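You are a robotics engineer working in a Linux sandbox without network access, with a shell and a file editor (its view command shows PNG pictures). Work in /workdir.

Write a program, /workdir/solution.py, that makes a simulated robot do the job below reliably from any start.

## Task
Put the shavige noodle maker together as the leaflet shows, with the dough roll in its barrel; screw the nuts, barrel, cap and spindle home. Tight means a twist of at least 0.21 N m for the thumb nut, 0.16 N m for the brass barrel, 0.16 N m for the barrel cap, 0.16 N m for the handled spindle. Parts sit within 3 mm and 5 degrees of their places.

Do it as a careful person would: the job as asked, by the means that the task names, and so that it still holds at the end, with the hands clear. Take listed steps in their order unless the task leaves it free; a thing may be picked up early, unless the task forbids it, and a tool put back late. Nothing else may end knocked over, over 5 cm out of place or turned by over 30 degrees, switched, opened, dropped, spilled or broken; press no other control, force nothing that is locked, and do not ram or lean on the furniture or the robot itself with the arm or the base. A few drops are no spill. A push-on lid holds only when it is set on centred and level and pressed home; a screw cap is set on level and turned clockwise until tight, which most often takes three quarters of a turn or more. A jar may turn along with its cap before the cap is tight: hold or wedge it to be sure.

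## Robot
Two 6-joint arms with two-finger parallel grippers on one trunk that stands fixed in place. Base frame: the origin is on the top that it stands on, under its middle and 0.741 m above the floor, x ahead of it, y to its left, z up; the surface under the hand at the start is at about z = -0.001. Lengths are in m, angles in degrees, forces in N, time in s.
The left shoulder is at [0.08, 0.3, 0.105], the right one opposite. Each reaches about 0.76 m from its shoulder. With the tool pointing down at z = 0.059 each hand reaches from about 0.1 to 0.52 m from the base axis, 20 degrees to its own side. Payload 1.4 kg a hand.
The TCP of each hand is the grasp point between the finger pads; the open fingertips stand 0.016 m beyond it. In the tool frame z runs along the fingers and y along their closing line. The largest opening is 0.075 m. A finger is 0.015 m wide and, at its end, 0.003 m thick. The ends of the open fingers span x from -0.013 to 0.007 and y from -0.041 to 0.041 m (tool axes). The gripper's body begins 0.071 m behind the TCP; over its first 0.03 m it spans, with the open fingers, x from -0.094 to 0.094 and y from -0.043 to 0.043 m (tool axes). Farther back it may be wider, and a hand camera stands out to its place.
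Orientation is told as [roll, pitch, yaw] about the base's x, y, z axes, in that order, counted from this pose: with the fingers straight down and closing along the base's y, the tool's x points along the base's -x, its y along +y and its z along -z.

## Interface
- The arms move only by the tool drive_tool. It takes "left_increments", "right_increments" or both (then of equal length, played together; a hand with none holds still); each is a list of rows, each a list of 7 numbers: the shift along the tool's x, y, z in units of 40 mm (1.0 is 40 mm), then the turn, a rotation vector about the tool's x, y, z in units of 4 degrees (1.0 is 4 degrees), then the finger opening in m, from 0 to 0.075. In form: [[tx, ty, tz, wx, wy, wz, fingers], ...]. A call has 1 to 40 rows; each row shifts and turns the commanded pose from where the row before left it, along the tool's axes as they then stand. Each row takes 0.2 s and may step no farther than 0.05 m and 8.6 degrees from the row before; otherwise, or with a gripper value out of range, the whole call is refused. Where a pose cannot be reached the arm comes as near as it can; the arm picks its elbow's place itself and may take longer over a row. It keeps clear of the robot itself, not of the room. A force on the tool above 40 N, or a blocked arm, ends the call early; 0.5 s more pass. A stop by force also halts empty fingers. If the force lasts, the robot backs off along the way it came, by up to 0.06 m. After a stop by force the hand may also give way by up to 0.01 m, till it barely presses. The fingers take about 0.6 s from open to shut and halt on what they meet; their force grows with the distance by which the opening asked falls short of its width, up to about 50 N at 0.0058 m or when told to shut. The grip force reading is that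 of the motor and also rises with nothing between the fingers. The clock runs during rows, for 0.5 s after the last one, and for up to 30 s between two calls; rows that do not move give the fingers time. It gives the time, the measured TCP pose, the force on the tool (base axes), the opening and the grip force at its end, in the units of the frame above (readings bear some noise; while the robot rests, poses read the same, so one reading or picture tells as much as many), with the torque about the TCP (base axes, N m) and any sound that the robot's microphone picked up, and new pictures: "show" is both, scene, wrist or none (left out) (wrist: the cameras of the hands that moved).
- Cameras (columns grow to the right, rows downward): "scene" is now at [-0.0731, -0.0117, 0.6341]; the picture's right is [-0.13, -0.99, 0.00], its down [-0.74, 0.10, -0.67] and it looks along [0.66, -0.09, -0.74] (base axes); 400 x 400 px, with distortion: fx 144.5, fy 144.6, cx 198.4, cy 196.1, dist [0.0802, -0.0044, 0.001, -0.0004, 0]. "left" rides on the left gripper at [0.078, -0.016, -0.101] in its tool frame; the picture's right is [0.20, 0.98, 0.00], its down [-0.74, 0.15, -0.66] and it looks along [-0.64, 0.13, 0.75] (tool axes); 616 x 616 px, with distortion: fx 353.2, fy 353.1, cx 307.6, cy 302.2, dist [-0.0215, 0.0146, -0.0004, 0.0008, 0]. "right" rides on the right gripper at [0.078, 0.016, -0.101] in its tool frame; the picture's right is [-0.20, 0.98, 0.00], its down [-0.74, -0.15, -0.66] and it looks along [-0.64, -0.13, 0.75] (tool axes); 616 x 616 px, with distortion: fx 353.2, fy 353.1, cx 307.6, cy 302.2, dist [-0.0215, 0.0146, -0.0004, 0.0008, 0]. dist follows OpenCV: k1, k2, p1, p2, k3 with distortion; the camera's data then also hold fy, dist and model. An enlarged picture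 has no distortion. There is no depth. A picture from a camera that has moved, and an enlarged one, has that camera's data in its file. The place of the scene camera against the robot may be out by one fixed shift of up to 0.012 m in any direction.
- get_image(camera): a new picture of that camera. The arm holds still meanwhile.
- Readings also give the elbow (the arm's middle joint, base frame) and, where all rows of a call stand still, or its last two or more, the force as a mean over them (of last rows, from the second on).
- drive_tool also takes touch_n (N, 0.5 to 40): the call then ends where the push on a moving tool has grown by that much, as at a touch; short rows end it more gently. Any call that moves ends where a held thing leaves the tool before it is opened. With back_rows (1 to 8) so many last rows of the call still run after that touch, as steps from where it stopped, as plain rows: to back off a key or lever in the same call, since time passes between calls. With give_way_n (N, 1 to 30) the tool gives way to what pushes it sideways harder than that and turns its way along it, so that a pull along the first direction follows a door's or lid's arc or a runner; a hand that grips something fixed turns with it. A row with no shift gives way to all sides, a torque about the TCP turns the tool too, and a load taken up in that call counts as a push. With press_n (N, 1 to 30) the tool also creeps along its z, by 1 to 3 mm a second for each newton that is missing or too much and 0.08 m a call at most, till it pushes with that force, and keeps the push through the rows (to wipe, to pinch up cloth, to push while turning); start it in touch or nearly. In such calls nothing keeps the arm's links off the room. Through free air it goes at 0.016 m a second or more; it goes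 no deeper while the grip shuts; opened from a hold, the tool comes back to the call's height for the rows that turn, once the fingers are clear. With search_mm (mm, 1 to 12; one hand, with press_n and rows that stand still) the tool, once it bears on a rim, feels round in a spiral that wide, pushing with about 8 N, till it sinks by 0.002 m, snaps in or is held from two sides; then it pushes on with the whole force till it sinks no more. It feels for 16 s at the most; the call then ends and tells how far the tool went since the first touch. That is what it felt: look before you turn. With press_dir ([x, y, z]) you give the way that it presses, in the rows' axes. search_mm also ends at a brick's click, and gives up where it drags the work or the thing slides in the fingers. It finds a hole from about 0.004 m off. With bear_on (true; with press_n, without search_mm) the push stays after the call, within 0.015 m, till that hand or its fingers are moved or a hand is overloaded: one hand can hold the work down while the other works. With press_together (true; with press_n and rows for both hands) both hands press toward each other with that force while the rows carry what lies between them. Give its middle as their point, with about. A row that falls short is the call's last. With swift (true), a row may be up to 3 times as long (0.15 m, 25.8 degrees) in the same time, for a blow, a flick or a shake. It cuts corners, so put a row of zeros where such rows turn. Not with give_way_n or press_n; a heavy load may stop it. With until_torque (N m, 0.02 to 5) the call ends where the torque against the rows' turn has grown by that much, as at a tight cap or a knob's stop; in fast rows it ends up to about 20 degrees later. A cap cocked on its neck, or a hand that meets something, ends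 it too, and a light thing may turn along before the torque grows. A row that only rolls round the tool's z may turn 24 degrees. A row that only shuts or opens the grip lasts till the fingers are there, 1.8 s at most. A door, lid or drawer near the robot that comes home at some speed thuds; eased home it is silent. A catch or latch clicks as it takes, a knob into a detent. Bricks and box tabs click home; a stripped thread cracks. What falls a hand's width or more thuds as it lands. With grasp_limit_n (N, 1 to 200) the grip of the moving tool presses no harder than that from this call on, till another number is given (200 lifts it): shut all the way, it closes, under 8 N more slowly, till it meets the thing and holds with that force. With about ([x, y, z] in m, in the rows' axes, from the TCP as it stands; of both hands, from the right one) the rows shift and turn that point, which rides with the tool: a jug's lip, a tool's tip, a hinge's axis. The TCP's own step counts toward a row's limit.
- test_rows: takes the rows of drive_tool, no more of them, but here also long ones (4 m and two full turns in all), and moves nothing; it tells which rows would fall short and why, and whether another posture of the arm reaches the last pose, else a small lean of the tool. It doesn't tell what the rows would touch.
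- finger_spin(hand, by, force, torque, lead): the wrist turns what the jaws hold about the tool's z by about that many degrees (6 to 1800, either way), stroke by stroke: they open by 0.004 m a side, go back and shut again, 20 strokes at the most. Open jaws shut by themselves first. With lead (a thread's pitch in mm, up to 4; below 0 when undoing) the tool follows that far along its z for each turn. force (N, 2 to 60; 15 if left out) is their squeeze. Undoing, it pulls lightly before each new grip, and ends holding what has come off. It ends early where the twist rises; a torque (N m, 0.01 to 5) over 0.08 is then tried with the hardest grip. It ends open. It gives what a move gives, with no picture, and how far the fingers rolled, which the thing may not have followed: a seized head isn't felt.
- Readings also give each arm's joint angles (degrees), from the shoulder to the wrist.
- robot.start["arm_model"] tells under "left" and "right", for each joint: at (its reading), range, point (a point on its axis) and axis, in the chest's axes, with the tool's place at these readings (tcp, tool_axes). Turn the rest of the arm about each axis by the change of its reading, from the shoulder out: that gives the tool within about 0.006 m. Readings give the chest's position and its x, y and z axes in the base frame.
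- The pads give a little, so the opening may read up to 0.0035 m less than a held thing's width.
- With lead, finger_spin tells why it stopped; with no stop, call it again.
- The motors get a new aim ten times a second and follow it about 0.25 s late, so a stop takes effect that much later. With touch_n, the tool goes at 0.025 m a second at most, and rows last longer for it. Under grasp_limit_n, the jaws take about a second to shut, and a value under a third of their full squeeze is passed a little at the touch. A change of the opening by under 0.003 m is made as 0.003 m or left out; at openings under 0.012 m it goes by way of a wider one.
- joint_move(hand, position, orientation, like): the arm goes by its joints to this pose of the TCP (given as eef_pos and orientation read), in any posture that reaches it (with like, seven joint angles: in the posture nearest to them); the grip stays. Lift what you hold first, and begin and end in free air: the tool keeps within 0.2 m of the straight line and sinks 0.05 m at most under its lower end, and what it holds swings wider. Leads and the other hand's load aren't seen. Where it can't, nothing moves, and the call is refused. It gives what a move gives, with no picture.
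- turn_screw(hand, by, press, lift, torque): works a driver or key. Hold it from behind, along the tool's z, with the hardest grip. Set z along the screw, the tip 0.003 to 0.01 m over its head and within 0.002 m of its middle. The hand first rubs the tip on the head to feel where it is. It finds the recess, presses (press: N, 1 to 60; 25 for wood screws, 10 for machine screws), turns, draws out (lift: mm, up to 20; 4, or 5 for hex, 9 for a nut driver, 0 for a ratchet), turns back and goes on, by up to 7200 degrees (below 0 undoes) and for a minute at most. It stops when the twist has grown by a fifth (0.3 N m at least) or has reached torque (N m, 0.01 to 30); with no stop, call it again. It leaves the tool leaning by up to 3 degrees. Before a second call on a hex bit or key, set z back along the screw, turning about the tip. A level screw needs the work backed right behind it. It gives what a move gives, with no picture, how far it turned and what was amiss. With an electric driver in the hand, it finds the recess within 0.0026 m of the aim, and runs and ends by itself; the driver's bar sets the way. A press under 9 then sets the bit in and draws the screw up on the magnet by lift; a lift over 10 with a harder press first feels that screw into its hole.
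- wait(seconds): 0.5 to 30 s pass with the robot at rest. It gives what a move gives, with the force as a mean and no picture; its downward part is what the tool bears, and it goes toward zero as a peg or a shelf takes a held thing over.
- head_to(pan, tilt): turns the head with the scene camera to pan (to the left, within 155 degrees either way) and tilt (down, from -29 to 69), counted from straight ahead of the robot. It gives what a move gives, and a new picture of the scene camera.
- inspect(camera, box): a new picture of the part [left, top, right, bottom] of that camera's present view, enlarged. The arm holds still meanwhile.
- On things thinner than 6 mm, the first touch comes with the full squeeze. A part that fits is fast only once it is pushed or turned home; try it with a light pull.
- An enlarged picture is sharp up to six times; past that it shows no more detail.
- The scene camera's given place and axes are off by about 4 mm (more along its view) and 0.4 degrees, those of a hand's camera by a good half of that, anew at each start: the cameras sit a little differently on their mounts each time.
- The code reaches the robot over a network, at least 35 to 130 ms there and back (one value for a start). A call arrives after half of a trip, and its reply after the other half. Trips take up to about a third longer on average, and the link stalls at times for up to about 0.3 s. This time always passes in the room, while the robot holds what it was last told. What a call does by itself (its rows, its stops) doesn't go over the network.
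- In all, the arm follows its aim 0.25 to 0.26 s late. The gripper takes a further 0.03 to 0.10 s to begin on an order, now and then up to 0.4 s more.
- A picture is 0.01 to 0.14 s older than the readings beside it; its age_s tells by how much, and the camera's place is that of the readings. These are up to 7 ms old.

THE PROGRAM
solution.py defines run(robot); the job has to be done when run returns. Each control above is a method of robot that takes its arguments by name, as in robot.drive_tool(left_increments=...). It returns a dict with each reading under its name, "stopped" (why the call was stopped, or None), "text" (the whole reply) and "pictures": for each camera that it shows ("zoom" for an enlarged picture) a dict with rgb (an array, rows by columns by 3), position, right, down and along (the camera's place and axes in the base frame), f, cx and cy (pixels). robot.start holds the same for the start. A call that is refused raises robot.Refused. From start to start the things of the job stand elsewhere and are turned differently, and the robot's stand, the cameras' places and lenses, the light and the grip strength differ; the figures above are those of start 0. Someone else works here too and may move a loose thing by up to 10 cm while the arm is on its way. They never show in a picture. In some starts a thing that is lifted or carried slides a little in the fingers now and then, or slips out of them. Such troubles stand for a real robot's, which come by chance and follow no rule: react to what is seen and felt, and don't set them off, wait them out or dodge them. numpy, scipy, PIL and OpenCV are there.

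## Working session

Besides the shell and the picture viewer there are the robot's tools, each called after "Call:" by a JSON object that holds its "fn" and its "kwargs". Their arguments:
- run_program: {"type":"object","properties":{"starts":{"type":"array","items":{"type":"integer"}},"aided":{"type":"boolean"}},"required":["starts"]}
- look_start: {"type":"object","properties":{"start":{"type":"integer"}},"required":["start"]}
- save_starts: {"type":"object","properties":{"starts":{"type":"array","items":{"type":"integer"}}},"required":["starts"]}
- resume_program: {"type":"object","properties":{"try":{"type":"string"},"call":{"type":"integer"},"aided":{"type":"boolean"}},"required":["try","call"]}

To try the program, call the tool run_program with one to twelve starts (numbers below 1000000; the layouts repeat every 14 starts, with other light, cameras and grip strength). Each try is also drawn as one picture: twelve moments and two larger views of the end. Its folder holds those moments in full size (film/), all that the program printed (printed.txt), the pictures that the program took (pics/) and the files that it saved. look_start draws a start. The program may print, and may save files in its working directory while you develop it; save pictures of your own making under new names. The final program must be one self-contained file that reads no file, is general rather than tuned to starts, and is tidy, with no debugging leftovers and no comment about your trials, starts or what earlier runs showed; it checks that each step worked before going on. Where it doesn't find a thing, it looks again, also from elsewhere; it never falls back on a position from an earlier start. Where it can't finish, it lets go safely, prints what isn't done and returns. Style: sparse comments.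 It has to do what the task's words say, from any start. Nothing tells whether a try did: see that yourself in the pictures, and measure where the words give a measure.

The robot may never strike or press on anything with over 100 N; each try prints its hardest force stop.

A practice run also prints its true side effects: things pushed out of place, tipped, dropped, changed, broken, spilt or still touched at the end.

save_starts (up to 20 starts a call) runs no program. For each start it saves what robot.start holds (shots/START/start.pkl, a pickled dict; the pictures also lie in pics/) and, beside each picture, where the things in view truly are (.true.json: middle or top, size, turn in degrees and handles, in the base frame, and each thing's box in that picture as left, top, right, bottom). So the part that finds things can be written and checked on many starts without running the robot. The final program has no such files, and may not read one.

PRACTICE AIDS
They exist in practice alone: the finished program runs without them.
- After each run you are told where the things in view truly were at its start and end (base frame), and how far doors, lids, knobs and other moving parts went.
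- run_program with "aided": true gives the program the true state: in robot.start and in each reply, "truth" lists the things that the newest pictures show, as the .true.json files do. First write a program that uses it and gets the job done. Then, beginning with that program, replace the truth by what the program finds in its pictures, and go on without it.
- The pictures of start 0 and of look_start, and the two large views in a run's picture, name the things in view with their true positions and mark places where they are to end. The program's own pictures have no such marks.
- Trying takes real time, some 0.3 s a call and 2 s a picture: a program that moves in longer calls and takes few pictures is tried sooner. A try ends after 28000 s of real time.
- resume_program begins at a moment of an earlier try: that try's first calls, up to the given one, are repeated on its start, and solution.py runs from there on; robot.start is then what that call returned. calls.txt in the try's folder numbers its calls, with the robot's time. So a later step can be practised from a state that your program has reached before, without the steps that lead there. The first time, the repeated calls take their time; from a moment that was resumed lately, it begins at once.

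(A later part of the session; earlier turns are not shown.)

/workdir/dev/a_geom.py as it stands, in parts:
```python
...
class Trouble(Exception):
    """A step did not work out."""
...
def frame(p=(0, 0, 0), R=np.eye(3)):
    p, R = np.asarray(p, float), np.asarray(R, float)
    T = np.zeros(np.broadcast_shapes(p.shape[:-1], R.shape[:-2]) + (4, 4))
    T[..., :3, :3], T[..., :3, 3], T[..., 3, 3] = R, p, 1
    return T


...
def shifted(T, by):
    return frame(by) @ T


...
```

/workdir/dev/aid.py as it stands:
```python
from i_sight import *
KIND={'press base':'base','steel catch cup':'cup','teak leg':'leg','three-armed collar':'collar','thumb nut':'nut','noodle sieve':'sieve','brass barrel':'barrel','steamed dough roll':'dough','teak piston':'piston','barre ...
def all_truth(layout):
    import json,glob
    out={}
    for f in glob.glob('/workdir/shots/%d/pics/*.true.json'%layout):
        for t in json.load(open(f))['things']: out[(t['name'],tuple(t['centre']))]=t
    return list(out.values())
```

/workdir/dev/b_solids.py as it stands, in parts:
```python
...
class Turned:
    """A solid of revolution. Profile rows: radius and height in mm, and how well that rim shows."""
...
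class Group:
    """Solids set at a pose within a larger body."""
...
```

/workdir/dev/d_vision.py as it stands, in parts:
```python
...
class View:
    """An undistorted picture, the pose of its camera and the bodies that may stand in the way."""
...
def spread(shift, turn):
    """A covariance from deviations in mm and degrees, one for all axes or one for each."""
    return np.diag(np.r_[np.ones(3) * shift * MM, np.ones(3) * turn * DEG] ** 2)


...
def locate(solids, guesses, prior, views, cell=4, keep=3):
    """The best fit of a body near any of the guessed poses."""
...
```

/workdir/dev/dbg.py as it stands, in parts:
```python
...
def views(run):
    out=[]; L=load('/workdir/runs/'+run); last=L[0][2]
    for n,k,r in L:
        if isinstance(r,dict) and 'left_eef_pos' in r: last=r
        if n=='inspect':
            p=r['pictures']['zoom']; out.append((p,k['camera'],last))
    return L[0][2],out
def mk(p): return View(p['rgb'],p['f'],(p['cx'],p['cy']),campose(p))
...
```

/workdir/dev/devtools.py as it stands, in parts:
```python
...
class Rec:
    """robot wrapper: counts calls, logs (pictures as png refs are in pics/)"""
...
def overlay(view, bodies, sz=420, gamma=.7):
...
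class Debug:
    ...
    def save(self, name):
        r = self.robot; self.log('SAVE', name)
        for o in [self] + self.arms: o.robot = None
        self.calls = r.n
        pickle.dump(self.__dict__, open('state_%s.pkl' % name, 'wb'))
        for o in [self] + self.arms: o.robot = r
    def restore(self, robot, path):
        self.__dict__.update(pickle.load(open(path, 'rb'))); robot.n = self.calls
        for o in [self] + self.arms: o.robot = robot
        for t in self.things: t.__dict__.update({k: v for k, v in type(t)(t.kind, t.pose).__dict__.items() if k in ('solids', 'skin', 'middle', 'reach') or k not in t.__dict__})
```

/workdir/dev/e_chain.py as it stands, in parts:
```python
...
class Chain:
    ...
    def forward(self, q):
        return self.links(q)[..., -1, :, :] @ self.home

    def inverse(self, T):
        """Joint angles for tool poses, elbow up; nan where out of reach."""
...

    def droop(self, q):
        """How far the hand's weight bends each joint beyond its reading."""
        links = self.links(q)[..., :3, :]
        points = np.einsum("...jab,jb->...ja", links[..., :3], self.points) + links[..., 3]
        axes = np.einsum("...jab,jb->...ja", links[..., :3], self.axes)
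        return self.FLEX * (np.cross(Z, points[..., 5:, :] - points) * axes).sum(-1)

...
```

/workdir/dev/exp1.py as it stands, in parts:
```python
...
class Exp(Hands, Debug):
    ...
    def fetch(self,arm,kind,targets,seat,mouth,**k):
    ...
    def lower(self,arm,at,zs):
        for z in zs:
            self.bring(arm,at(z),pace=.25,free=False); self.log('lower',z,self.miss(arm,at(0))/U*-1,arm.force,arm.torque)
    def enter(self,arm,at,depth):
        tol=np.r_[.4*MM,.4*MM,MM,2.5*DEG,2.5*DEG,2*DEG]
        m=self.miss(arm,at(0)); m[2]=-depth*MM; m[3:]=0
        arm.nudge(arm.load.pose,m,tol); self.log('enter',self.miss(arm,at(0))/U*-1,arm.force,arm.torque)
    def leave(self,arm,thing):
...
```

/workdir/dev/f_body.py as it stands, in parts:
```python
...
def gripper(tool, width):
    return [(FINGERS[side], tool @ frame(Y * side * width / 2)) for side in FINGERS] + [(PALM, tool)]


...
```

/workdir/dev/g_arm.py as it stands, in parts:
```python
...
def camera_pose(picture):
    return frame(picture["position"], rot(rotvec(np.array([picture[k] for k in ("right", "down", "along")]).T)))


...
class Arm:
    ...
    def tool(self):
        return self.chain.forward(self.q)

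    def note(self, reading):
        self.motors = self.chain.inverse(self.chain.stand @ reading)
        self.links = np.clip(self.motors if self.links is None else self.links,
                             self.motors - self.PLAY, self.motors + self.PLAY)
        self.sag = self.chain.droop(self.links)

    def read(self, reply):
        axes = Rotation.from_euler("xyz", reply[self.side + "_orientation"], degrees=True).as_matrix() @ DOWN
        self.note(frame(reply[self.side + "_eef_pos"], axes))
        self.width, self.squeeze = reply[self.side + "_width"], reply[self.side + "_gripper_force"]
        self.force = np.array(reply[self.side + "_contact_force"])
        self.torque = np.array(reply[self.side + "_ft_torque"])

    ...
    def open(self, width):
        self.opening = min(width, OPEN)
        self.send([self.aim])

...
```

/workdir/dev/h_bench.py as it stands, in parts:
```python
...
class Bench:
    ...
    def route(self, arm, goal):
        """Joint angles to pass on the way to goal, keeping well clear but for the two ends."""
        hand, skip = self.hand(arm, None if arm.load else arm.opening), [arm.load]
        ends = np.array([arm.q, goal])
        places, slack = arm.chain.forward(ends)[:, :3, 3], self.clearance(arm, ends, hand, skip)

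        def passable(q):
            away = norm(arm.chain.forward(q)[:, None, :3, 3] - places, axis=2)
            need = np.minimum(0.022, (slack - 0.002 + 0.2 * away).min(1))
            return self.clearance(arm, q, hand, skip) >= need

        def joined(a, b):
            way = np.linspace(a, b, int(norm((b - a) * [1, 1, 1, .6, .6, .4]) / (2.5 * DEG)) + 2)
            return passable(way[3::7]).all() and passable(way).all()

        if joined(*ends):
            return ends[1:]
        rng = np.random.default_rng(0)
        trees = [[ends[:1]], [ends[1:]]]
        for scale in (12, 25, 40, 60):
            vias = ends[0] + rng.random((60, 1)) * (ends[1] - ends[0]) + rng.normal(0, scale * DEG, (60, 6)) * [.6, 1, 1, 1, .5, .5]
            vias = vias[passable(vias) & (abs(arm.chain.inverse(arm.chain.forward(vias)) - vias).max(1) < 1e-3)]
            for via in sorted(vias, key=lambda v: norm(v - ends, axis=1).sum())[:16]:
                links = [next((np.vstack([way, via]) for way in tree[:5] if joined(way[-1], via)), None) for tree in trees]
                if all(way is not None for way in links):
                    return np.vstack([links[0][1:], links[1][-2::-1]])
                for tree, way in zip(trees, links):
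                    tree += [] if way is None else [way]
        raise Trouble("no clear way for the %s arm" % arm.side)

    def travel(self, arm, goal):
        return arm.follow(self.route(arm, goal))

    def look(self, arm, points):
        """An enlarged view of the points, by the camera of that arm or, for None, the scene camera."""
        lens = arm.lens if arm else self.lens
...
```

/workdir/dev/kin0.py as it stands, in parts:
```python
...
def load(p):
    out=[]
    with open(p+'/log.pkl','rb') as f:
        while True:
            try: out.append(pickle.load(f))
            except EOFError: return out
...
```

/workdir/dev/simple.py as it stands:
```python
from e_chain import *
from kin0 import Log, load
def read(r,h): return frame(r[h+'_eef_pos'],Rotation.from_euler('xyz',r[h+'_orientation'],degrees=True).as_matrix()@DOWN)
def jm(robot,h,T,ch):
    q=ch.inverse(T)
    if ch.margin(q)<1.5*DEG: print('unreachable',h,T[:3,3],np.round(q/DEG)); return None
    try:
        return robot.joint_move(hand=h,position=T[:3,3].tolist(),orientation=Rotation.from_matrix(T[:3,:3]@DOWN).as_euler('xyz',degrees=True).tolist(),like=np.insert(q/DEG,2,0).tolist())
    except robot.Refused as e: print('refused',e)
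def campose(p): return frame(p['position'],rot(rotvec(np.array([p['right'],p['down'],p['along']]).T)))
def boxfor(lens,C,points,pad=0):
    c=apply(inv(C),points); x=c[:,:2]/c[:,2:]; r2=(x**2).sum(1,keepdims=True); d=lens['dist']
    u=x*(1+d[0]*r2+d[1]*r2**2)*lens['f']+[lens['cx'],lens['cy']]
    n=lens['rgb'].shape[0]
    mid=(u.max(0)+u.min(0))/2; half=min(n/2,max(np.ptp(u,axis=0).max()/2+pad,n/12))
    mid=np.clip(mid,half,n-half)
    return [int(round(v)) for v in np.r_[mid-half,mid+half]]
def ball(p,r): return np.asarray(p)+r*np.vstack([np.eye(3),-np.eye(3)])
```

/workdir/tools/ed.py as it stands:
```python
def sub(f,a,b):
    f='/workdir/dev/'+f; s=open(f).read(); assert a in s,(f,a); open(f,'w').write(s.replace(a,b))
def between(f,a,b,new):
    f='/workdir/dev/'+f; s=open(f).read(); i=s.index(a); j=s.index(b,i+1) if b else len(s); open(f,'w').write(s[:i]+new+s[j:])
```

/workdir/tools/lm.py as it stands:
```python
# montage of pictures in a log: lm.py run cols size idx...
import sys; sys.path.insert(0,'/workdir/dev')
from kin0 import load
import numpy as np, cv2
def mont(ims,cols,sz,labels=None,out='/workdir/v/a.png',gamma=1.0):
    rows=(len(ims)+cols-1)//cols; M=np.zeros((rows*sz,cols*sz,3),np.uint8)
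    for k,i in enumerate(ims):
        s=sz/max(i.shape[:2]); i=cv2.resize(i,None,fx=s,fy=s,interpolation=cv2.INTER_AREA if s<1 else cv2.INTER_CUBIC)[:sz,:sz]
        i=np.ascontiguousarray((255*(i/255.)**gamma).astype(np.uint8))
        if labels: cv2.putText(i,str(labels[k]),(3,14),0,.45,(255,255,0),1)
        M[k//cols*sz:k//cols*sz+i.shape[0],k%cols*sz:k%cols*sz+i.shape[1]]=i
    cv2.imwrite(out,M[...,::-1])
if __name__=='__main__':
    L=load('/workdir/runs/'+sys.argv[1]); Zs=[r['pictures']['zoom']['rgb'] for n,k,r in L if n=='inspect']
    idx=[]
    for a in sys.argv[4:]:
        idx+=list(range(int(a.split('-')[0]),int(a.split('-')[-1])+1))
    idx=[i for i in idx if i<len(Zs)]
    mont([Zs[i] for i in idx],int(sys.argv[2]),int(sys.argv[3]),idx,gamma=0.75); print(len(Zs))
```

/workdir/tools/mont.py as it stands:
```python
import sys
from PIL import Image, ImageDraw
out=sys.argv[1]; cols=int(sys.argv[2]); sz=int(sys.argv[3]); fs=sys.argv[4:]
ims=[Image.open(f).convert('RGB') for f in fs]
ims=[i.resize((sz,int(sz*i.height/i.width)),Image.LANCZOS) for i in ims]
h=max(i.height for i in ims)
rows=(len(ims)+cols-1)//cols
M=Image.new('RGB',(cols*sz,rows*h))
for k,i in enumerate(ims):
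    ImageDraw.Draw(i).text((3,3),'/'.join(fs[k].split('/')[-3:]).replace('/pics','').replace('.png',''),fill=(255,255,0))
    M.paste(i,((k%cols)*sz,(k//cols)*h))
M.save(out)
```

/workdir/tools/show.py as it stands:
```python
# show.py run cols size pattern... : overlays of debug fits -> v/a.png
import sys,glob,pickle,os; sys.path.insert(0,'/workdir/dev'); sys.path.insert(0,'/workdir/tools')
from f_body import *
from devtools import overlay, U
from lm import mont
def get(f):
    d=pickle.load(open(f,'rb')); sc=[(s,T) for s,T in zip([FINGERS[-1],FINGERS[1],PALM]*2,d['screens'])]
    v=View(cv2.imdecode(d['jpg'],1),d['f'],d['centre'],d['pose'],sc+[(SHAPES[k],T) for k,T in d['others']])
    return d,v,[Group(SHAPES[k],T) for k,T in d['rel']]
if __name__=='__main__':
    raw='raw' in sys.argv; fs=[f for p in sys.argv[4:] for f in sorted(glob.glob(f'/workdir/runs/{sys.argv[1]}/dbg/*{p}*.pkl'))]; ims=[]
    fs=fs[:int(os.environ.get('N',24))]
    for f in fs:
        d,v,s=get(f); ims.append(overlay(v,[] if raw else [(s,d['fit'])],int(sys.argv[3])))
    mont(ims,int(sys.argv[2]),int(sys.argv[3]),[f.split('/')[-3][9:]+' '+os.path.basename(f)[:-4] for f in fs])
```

```bash
cd /workdir; tail -n +18 runs/013_start10/log.txt | cut -c1-170 | head -130
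```

```text
20 46s    base base score 0.76 seen 1.00 [-0.58 -0.67 -1.28  0.12  0.4  -0.2 ]
20 46s reconcile [0.46 0.68 0.86 0.36 0.83 0.45] [ 323.85 -338.66   -3.17]
20 46s right offsets [ 0.    0.24  0.43  2.09  1.22 -1.08] mount [ 2.11 -2.64  1.38]
20 46s SAVE cal
28 62s choose cup 0.0 (26, 0, np.float64(11.946637064325284)) [ 7  3  1  0 -3 -3 -2 -2 -3  0  0  6 -9 -9 -9 -9 -9 -9 -9 -9 -9 -9 -9  6  7  3  1  0 -3 -3 -2 -2 -3  0  0  6
30 66s    check cup score 0.79 seen 1.00 [-0.37 -2.96 -1.66 -0.22  0.1   0.  ]
31 68s at grasp [-1.21  0.14 -0.29 -0.18  0.07 -0.18]
32 68s    check cup score 0.76 seen 1.00 [ 0.09 -0.43 -0.08 -0.11 -0.01 -0.  ]
32 68s miss [-1.12 -0.23 -0.37 -0.29  0.06 -0.18]
33 71s shut 60.5 14.3
34 72s lifted 60.5 14.4 [ 0.  -0.7 -3.3] [-0.05 -0.65 -0.11  0.22  0.09  0.11]
36 77s    held cup score 0.73 seen 0.95 [-0.4   0.56 -0.05  0.06  0.15  0.  ]
36 77s    target base score 0.80 seen 0.64 [-1.35  0.39 -1.31 -0.   -0.12 -0.01]
38 79s    held cup score 0.70 seen 0.95 [-0.23  0.04  0.19  0.06  0.11  0.  ]
38 79s    target base score 0.74 seen 0.67 [-0.49 -0.08  0.29 -0.03 -0.02 -0.09]
38 79s align [-1.53  0.91 -4.87  0.16  0.39  0.  ]
40 81s    held cup score 0.72 seen 0.95 [-0.09  0.01  0.1   0.03  0.1   0.  ]
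40 81s    target base score 0.74 seen 0.67 [-1.05 -0.17  0.28 -0.06  0.2   0.1 ]
40 81s align [ 0.45  0.01  0.53 -0.05 -0.99  0.  ]
41 82s enter [-1.01  0.06 -0.38  0.16  1.99 -0.  ] [-5.3 -0.6 -0.3] [-0.01 -0.09 -0.02]
43 83s    placed cup score 0.74 seen 1.00 [ 1.21 -0.02 -0.14 -0.12 -2.08  0.  ]
44 83s placed cup [  0.2    0.04  11.48  -0.05  -0.1  100.54] [([0.321, -0.337, 0.025], [0.01, 0.04], 0), ([0.322, -0.337, 0.046], [-0.002, 0.093], 0)]
45 85s choose leg 10.0 (19, 35, np.float64(11.924192649029946)) [12 12 12 12 12 12 12 12 12 12 12 12 -9 -9 -9 -9 -9 -9 -9 -9 -9 -9 -9 -9 12 12 12 12 12 12 12 12 12 12 12 
47 88s    check leg score 0.77 seen 1.00 [-1.37  1.52 -2.84  0.19  0.22  0.  ]
48 90s at grasp [ 0.76  0.85 -2.71 -0.08  0.35 -0.19]
49 90s    check leg score 0.74 seen 1.00 [ 0.07 -0.59 -0.11 -0.12  0.01  0.  ]
49 90s miss [ 1.05  0.12 -2.83 -0.2   0.36 -0.25]
50 91s miss [-0.25 -0.12  0.31  0.13  0.51 -0.01]
51 93s shut 22.7 25.3
52 95s lifted 22.7 26.2 [ 0.6 -0.2 -2.2] [ 0.1  -0.28 -0.4   0.3  -0.09 -0.07]
54 98s    held leg score 0.74 seen 0.79 [-0.06 -0.99 -0.71 -0.1   0.1   0.  ]
54 98s    target base score 0.74 seen 0.35 [ 2.08  0.08 -0.64  0.17 -0.13  0.1 ]
56 100s    held leg score 0.76 seen 0.79 [ 0.   -0.01  0.03 -0.03  0.   -0.  ]
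56 100s    target base score 0.82 seen 0.32 [ 0.19 -0.28  0.19  0.04 -0.12 -0.02]
56 100s align [-0.39 -0.72 -2.84 -0.14 -0.11 -0.  ]
58 101s    held leg score 0.79 seen 0.79 [ 0.05 -0.01 -0.09 -0.    0.05  0.  ]
58 101s    target base score 0.81 seen 0.31 [-0.03 -0.31 -0.5  -0.07  0.07 -0.08]
58 101s align [-0.13 -0.13 -1.74 -0.01 -0.27 -0.  ]
59 102s enter [-0.87  0.1  78.46  0.19  1.92  0.  ] [-1.5  0.7  1.7] [ 0.    0.09 -0.04]
60 103s lower 65 [-0.63  0.19 64.32  0.02  0.51  0.  ] [ 4.2 -0.4  2.3] [0.   0.05 0.02]
61 105s lower 0 [-0.42 -0.31  1.39 -0.01 -0.16 -0.  ] [-2.4  0.3  0.8] [ 0.01  0.11 -0.08]
63 106s    placed leg score 0.63 seen 0.91 [-0.02  0.11 -1.37  0.04  0.47  0.  ]
64 106s placed leg [ 65.56  -0.22  12.03   0.44   0.03 162.37] [([0.388, -0.339, 0.04], [0.01, 0.07], 0), ([0.42, -0.02, 0.028], [-0.002, 0.058], 0), ([0.222, -0.191, 0.0
65 108s choose leg 10.0 (11, 0, np.float64(11.957294567786812)) [12 12 12 12 12 12 12 12 12 12 12 12 12 -9 -9 -9 -9 -9 -9 -9 -9 -9 -9 -9 -9 12 12 12 12 12 12 12 12 12 12 
```

```bash
cd /workdir/tools; python3 - <<'EOF'
from ed import *
between('h_bench.py','        if joined(*ends):','        raise Trouble("no clear way','''        if joined(*ends):
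            return ends[1:]
        trees, rng = [[ends[:1]], [ends[1:]]], np.random.default_rng(0)
        vias = np.array([arm.chain.raised(q, height) for height in (0.04, 0.1, 0.18) for q in ends])
        for scale in (10, 20, 30, 45, 60, 60):
            vias = vias[passable(vias) & (abs(arm.chain.inverse(arm.chain.forward(vias)) - vias).max(1) < 1e-3)]
            for via in vias[:14]:
                ways = [next((np.vstack([way, via]) for way in sorted(tree, key=lambda w: norm(w[-1] - via))[:4]
                              if joined(way[-1], via)), None) for tree in trees]
                if all(way is not None for way in ways):
                    way = [*ways[0], *ways[1][-2::-1]]
                    for k in range(len(way) - 2, 0, -1):
                        if len(way) > 3 and joined(way[k - 1], way[k + 1]):
                            del way[k]
                    return way[1:]
                for tree, way in zip(trees, ways):
                    tree += [] if way is None else [way]
            vias = np.linspace(*ends, 80) + rng.normal(0, scale * DEG, (80, 6)) * [.6, 1, 1, 1, .5, .5]
            vias = vias[norm(vias[:, None] - ends, axis=2).sum(1).argsort()]
''')
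sub('h_bench.py','np.minimum(0.022, (slack - 0.002 + 0.2 * away)','np.minimum(0.022, (slack - 0.003 + 0.15 * away)')
sub('e_chain.py','''    def droop(self''','''    def raised(self, q, height):
        """The posture with the tool that much higher, by shoulder and elbow alone."""
        goal, steps = self.forward(q)[:3, 3] + height * Z, np.eye(6)[1:3]
        for _ in range(4):
            here, *there = self.forward(np.vstack([q, q + 1e-6 * steps]))[:, :3, 3]
            effect = (there - here) / 1e-6
            q = q + np.linalg.solve(effect @ effect.T + 1e-3 * np.eye(2), effect @ (goal - here)) @ steps
        return q

    def droop(self''')
EOF
cd ..; cat > solution.py <<'EOF'
import sys; sys.path.insert(0,'/workdir/dev')
from exp1 import *
def run(robot):
    e=Exp.__new__(Exp); e.restore(Rec(robot),'../013_start10/state_cal.pkl'); arm=e.arms[1]
    B=[e.base]
    try:
        th,at=e.fetch(arm,'cup',B,frame(Z*.012),4); e.enter(arm,at,8); e.leave(arm,th)
        for S in STUDS:
            th,at=e.fetch(arm,'leg',B,shifted(S,Z*.012),83); e.enter(arm,at,9); e.lower(arm,at,(65,0)); e.leave(arm,th)
        e.save('legs')
        th,at=e.fetch(arm,'collar',B,frame(Z*.072),23); e.enter(arm,at,9); e.lower(arm,at,(8,-1)); e.leave(arm,th)
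        e.save('collar')
    finally: e.save('end')
EOF
ls runs/013_start10/pics | head -40 | tr '\n' ' '; python3 tools/mont.py v/a.png 4 400 runs/013_start10/pics/01[1-4]_zoom.png
```

```text
000_left.json 000_left.png 000_right.json 000_right.png 000_scene.json 000_scene.png 004_zoom.json 004_zoom.png 005_zoom.json 005_zoom.png 007_zoom.json 007_zoom.png 010_zoom.json 010_zoom.png 013_zoom.json 013_zoom.png 015_zoom.json 015_zoom.png 018_zoom.json 018_zoom.png 020_zoom.json 020_zoom.png 023_zoom.json 023_zoom.png 025_zoom.json 025_zoom.png 028_zoom.json 028_zoom.png 030_zoom.json 030_zoom.png 033_zoom.json 033_zoom.png 035_zoom.json 035_zoom.png 038_zoom.json 038_zoom.png 040_zoom.json 040_zoom.png 045_zoom.json 045_zoom.png 
```

View /workdir/v/a.png

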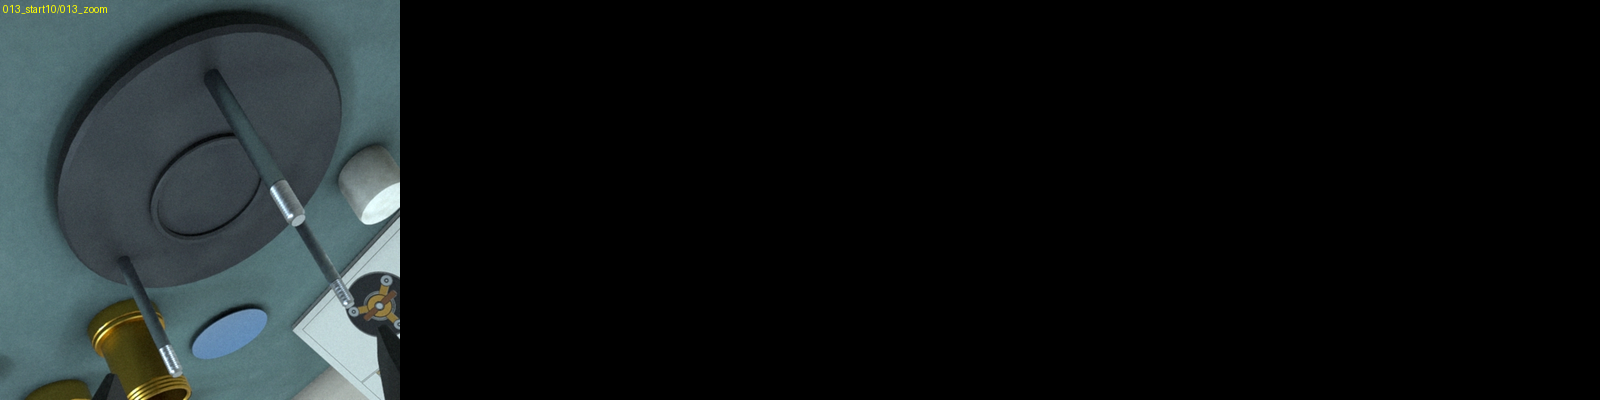

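Call:
{"fn": "resume_program", "kwargs": {"try": "013_start10", "call": 20, "aided": true}}

```text
start 10: the program ran to its end; ended at 171 s after 116 calls; force stops 0; side effects: none; picture: runs/014_start10/film.png
truly, at the start (base frame, m): steel catch cup middle [0.058, -0.578, 0.013], turned -86.0 degrees; teak leg middle [0.243, -0.066, 0.028], turned 138.0 degrees; teak leg middle [0.42, -0.02, 0.028], turned -164.0 degrees; teak leg middle [0.222, -0.191, 0.028], turned 34.0 degrees; three-armed collar middle [0.424, -0.134, 0.008], turned -13.0 degrees; noodle sieve middle [0.211, -0.526, 0.004], turned 36.0 degrees; steamed dough roll middle [0.446, -0.312, 0.016], turned -173.0 degrees; teak piston middle [0.16, -0.649, 0.011], turned -163.0 degrees; thumb nut middle [0.251, -0.015, 0.006], turned 111.0 degrees; thumb nut middle [0.168, -0.1, 0.006], turned -85.0 degrees; thumb nut middle [0.155, -0.446, 0.006], turned -122.0 degrees; brass barrel middle [0.321, -0.475, 0.036], turned 100.0 degrees; barrel cap middle [0.291, -0.581, 0.019], turned 82.0 degrees; handled spindle middle [0.405, -0.646, 0.037], turned -2.0 degrees; chilli powder cup middle [0.411, 0.215, 0.018], turned 88.0 degrees; round spice tin middle [0.341, 0.372, 0.031], turned -92.0 degrees
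truly, at the end (base frame, m): steel catch cup middle [0.321, -0.337, 0.025], turned 12.0 degrees; teak leg middle [0.388, -0.339, 0.04], turned 71.0 degrees; teak leg middle [0.29, -0.279, 0.04], turned 154.0 degrees; teak leg middle [0.287, -0.393, 0.04], turned -19.0 degrees; three-armed collar middle [0.338, -0.337, 0.103], turned -87.0 degrees; noodle sieve middle [0.211, -0.526, 0.004], turned 36.0 degrees; steamed dough roll middle [0.446, -0.312, 0.016], turned -173.0 degrees; teak piston middle [0.16, -0.649, 0.011], turned -163.0 degrees; thumb nut middle [0.251, -0.015, 0.006], turned 111.0 degrees; thumb nut middle [0.168, -0.1, 0.006], turned -85.0 degrees; thumb nut middle [0.155, -0.446, 0.006], turned -122.0 degrees; brass barrel middle [0.321, -0.475, 0.036], turned 100.0 degrees; barrel cap middle [0.291, -0.581, 0.019], turned 82.0 degrees; handled spindle middle [0.405, -0.646, 0.037], turned -2.0 degrees; press base middle [0.322, -0.337, 0.046], turned -92.0 degrees; blue saucer middle [0.443, -0.501, 0.0], turned 88.0 degrees
```

```bash
cd /workdir; sed -n '/SAVE legs/,$p' runs/014_start10/log.txt | cut -c1-170; python3 - <<'EOF'
import sys; sys.path.insert(0,'tools')
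from show import *
ims=[cv2.imread(f'runs/013_start10/pics/0{n}_zoom.png')[...,::-1] for n in (28,30,33,35)]
for f in sorted(glob.glob('runs/014_start10/dbg/*'))[-5:][1:]:
    d,v,s=get(f); ims.append(overlay(v,[(s,d['fit'])],400))
mont(ims,4,400)
EOF
```

```text
114 146s SAVE legs
114 146s choose collar 0.0 (31, 31, np.float64(11.937160156184813)) [26 25 24 23 19 17 18 18 21 23 24 25 -9 -9 -9 -9 -9 -9 -9 -9 -9 -9 -9 25 27 25 24 23 19 17 18 17 21 23
116 150s    check collar score 0.68 seen 0.97 [-7.65 -3.63 -2.6  -0.15  0.03 -0.34]
117 152s at grasp [ 0.71 -1.26 -1.84  0.04  0.17  0.15]
118 152s    check collar score 0.64 seen 0.77 [ 1.42 -0.69 -0.85  0.49 -0.55  0.09]
118 152s miss [ 1.42 -2.36 -2.39  0.56 -0.46  0.24]
119 153s miss [-0.44 -1.99 -1.16  0.29 -0.03 -0.06]
120 154s miss [-0.58 -1.27 -1.35  0.52  0.05 -0.06]
122 156s shut 54.4 36.7
123 158s lifted 49.3 37.9 [-2.3 -1.1 -5.4] [ 0.08 -0.65 -0.67  0.82  0.22  0.02]
125 161s    held collar score 0.38 seen 0.82 [-1.79  2.   -0.41 -0.01  1.13 -0.83]
125 161s    target base score 0.69 seen 0.49 [-0.53  0.38 -0.15 -0.05  0.12 -0.03]
127 163s    held collar score 0.36 seen 0.82 [ 0.06 -0.18 -0.18 -0.11 -0.03 -0.06]
127 163s    target base score 0.72 seen 0.42 [ 0.81  0.11  0.26  0.12 -0.19 -0.  ]
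127 163s align [-1.09  0.98 -1.69  0.15 -0.27 -0.05]
129 164s    held collar score 0.36 seen 0.82 [-0.05  0.12  0.11  0.06  0.   -0.11]
129 164s    target base score 0.68 seen 0.43 [-0.78  0.12 -0.4  -0.01  0.1   0.05]
129 164s align [-0.36 -0.12 -0.88 -0.23 -0.49  0.11]
130 165s enter [-0.04  0.23 23.5   0.62  1.41 -0.03] [-5.   0.6 -0.2] [ 0.11 -0.3  -0.14]
131 166s lower 8 [ 0.73 -0.11 23.53 -0.24 -1.52 -0.32] [ 4.8 -2.  10.6] [-0.31  0.53  0.  ]
132 168s lower -1 [ 1.15 -0.22 22.52 -0.37 -2.   -0.33] [ 5.1 -1.9 19.5] [-0.4   0.89 -0.06]
134 169s    placed collar score 0.37 seen 0.79 [-1.06  0.14  1.51  0.5   1.59 -0.62]
135 169s placed collar [ 0.15 -0.1  96.04  0.13 -0.41 -0.95] [([0.338, -0.337, 0.103], [0.093, 0.113], 0), ([0.322, -0.337, 0.046], [-0.002, 0.093], 0)]
136 171s SAVE collar
136 171s SAVE end
```

View /workdir/v/a.png

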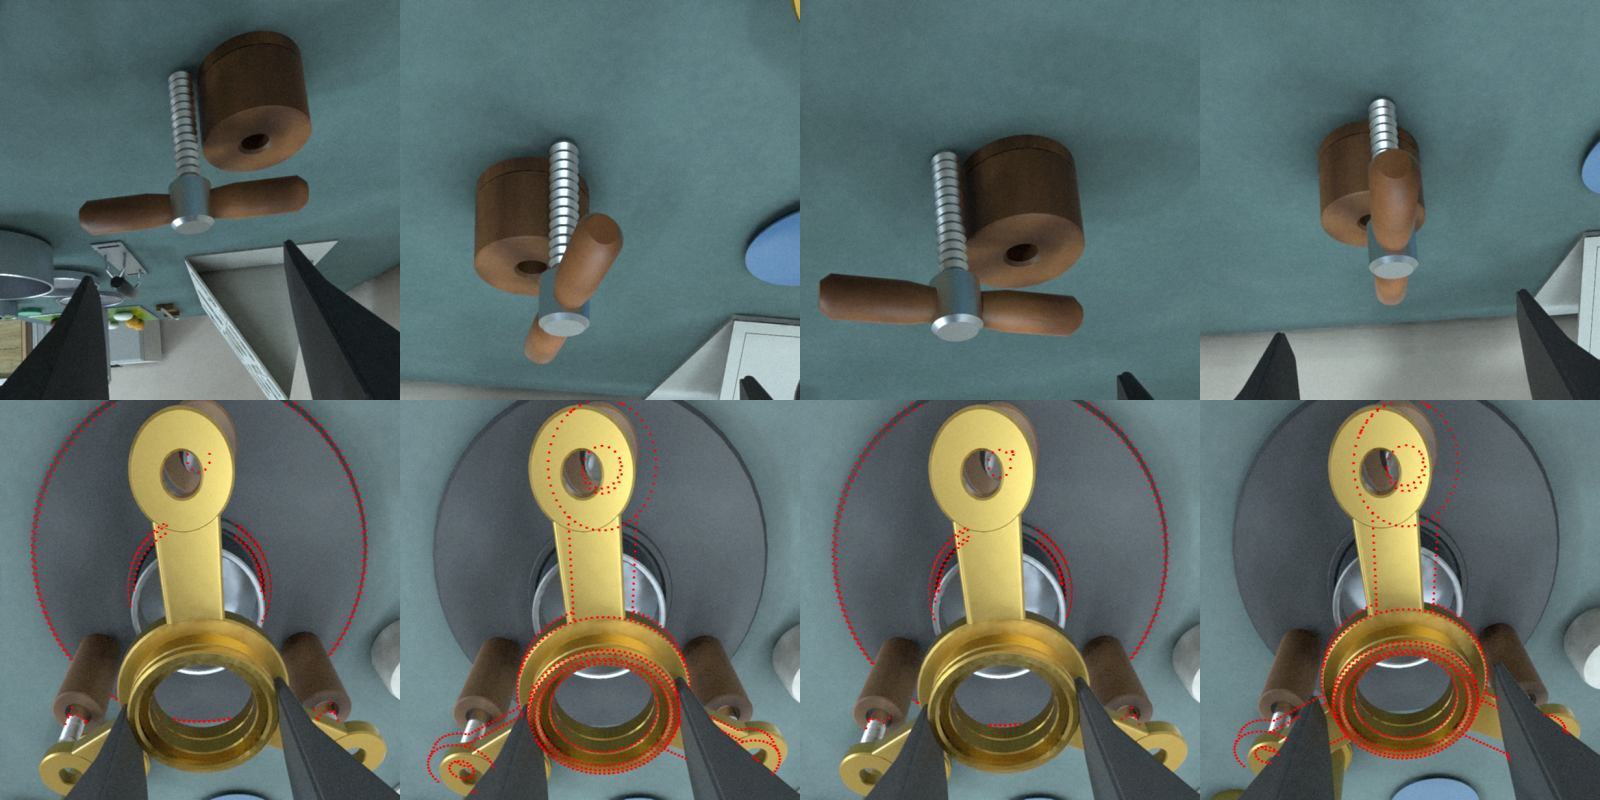

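```bash
cd /workdir; cat > /tmp/an.py <<'EOF'
import sys; sys.path.insert(0,'/workdir/tools')
from show import *
from dbg import views, mk, read
s,V=views('005_start3'); ims=[]
for i,(p,cam,r) in enumerate(V):
    v=mk(p); w=r[cam+'_width']; T=read(r,cam); sol=[Group(a,b) for a,b in gripper(np.eye(4),w)[:2]]
    f=locate(sol,[T],spread(3,.2),[v],4); m=gap(inv(T)@v.pose,inv(f.pose)@v.pose)/U
    print(cam,w,round(v.f),round(f.score,2),m)
    if i in (1,3,11,13): ims.append(overlay(v,[(sol,f.pose)],616,.5))
mont(ims,2,616)
EOF
python3 /tmp/an.py
```

```text
left 0.0749 350 0.83 [-1.89  0.81  2.09 -0.17  0.01  0.23]
left 0.0749 772 0.85 [-2.02  1.13  1.25 -0.13  0.12  0.43]
left 0.0499 350 0.82 [-1.18  0.34  1.46 -0.3  -0.18  0.37]
left 0.0499 772 0.82 [-0.58  0.57  0.98 -0.32 -0.47  0.59]
left 0.025 350 0.72 [-1.42  0.42  1.56  0.03 -0.04 -0.08]
left 0.025 772 0.9 [-1.6   0.04  2.23 -0.03 -0.21 -0.28]
left 0.0 350 0.75 [ 2.02 -0.32  0.86 -0.08  0.01  0.13]
left 0.0 772 0.84 [ 1.49 -0.43  2.09 -0.1  -0.17 -0.02]
left 0.0749 350 0.83 [-1.5   0.64  2.19 -0.18 -0.02  0.23]
left 0.0749 772 0.86 [-1.73  0.97  1.3  -0.14  0.16  0.43]
right 0.0749 350 0.83 [-1.77 -0.06  5.04  0.22  0.02 -0.36]
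right 0.0749 772 0.86 [-2.   -0.47  4.14  0.22  0.21 -0.54]
right 0.0499 350 0.81 [-1.34  0.08  4.96  0.37 -0.16 -0.54]
right 0.0499 772 0.82 [-0.71 -0.3   4.66  0.36 -0.46 -0.7 ]
right 0.025 350 0.83 [-2.56  0.39  5.7  -0.03 -0.03  0.05]
right 0.025 772 0.92 [-2.52  0.58  6.    0.07 -0.18  0.15]
right 0.0 350 0.75 [ 2.75  1.65  1.93  0.01 -0.01  0.03]
right 0.0 772 0.9 [ 2.95  1.78  2.05  0.16 -0.18  0.02]
right 0.0749 350 0.84 [-2.09  0.36  5.01  0.23  0.01 -0.37]
right 0.0749 772 0.86 [-2.33 -0.09  4.07  0.23  0.21 -0.57]
```

View /workdir/v/a.png

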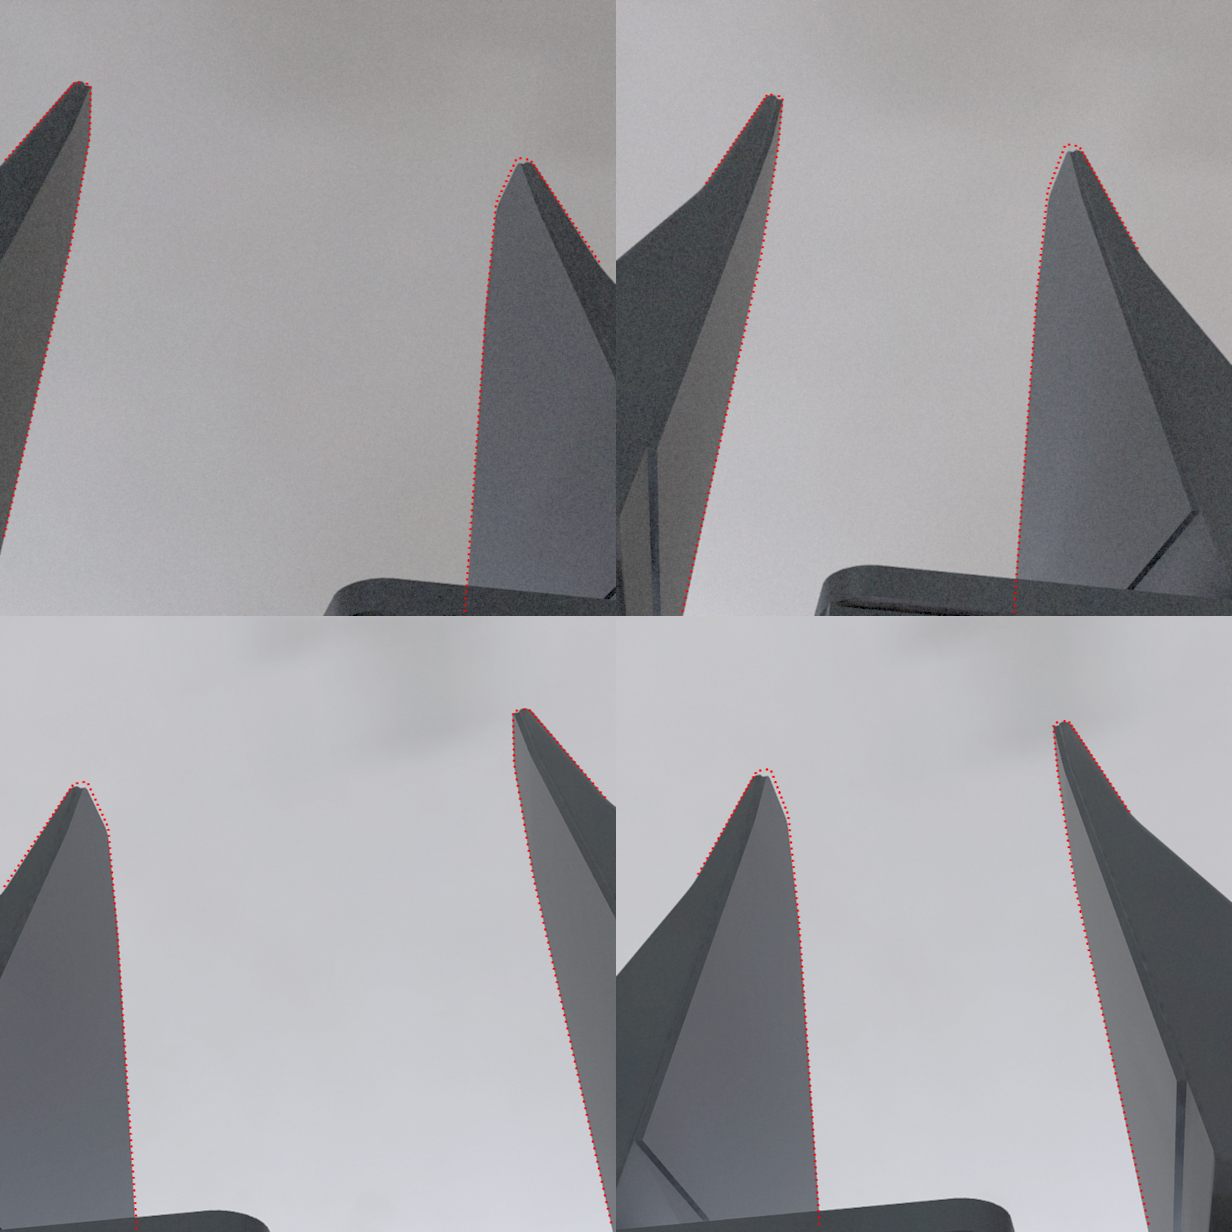

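```bash
cd /workdir; cat > /tmp/an.py <<'EOF'
import sys,json; sys.path.insert(0,'/workdir/tools')
from show import *
from exp1 import *
class R: n=0;t=0
e=Exp.__new__(Exp); e.restore(R(),'runs/013_start10/state_cal.pkl'); a=e.arms[1]; V=[]
for n in (28,30,33,35):
    p=json.load(open(f'runs/013_start10/pics/0{n}_zoom.json')); p=p.get('camera',p) if 'position' not in p else p
    a.links=None; a.note(camera_pose(p)@inv(a.given_mount)); V.append(View(cv2.imread(f'runs/013_start10/pics/0{n}_zoom.png')[...,::-1].copy(),p['f'],(p['cx'],p['cy']),a.tool@a.mount,gripper(a.tool,.075)))
pickle.dump([(v.rgb,v.f,v.centre,v.pose) for v in V],open('runs/013_start10/spindle_views.pkl','wb'))
def spindle(p):
    rs,z0,rh,zt,zh,r0,r1,x1,r2,x2,r3,x3=p
    half=[(r0,rh,0),(r1,x1,0),(r2,x2,.5),(r3,x3,1),(0,x3,0)]
    return [Turned([(0,0,0),(rs-1,0,0),(rs,1,1),(rs,z0,0),(rh,z0,1),(rh,zt-1.5,1),(rh-1.5,zt,1),(0,zt,0)],flank=.7),
            Turned([(r,-z,w) for r,z,w in half[::-1]]+half,frame((0,0,zh*MM),rot(Y*np.pi/2)))]
def holder(p): return [Turned([(0,0,0),(p[0],0,1),(p[0],p[1]-1,.5),(p[0]-1,p[1],1),(p[2]+1,p[1],.5),(p[2],p[1]-1,1),(p[2],6,0),(0,6,0)])]
out=[]
for mkS,p,c,yaws in ((holder,np.array([26,36,6.]),[.44,-.657,-.004],[0]),(spindle,np.array([5,55,8,77,66,7.5,9.8,28,8.5,49,5,52.]),[.406,-.649,-.004],range(0,180,15))):
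    f=locate(mkS(p),[frame(c,rot(Z*y*DEG)) for y in yaws],spread((5,5,1),(.3,.3,8)),V[2:]+V[:2],5); T=f.pose; print(f.score,T[:3,3]/MM)
    def sc(p): return np.mean([Fit(mkS(p),T,spread(.7,.3),[v],(3,1.5)).score for v in V])
    best=sc(p)
    for step in (1,.5,.25):
        for i in range(len(p)):
            for sg in (1,-1):
                while True:
                    q=p.copy(); q[i]+=sg*step*(3 if i==7 else 1); s=sc(q)
                    if s>best: best,p=s,q
                    else: break
        print(best,p)
    out.append((mkS(p),T))
mont([overlay(v,[(s,Fit(s,T,spread(.7,.3),[v]).pose) for s,T in out],616) for v in V[1:3]],2,616)
EOF
python3 /tmp/an.py
```

```text
0.38082950389058606 [ 439.68 -656.26   -3.37]
0.5647392702359757 [26. 36.  7.]
0.5647392702359757 [26. 36.  7.]
0.5700829265539065 [25.75 36.    6.75]
0.25437465789184305 [ 408.16 -648.78   -3.49]
0.4866198036973064 [ 6.  54.  10.  77.  66.   7.5  7.8 31.   7.5 49.   5.  52. ]
0.5930242537025829 [ 6.  56.5 10.  76.5 66.   7.   8.3 31.   7.5 49.   5.  52. ]
0.6140262438539387 [ 6.   56.25 10.   76.25 66.    7.    8.3  31.    7.5  48.75  5.   52.  ]
```

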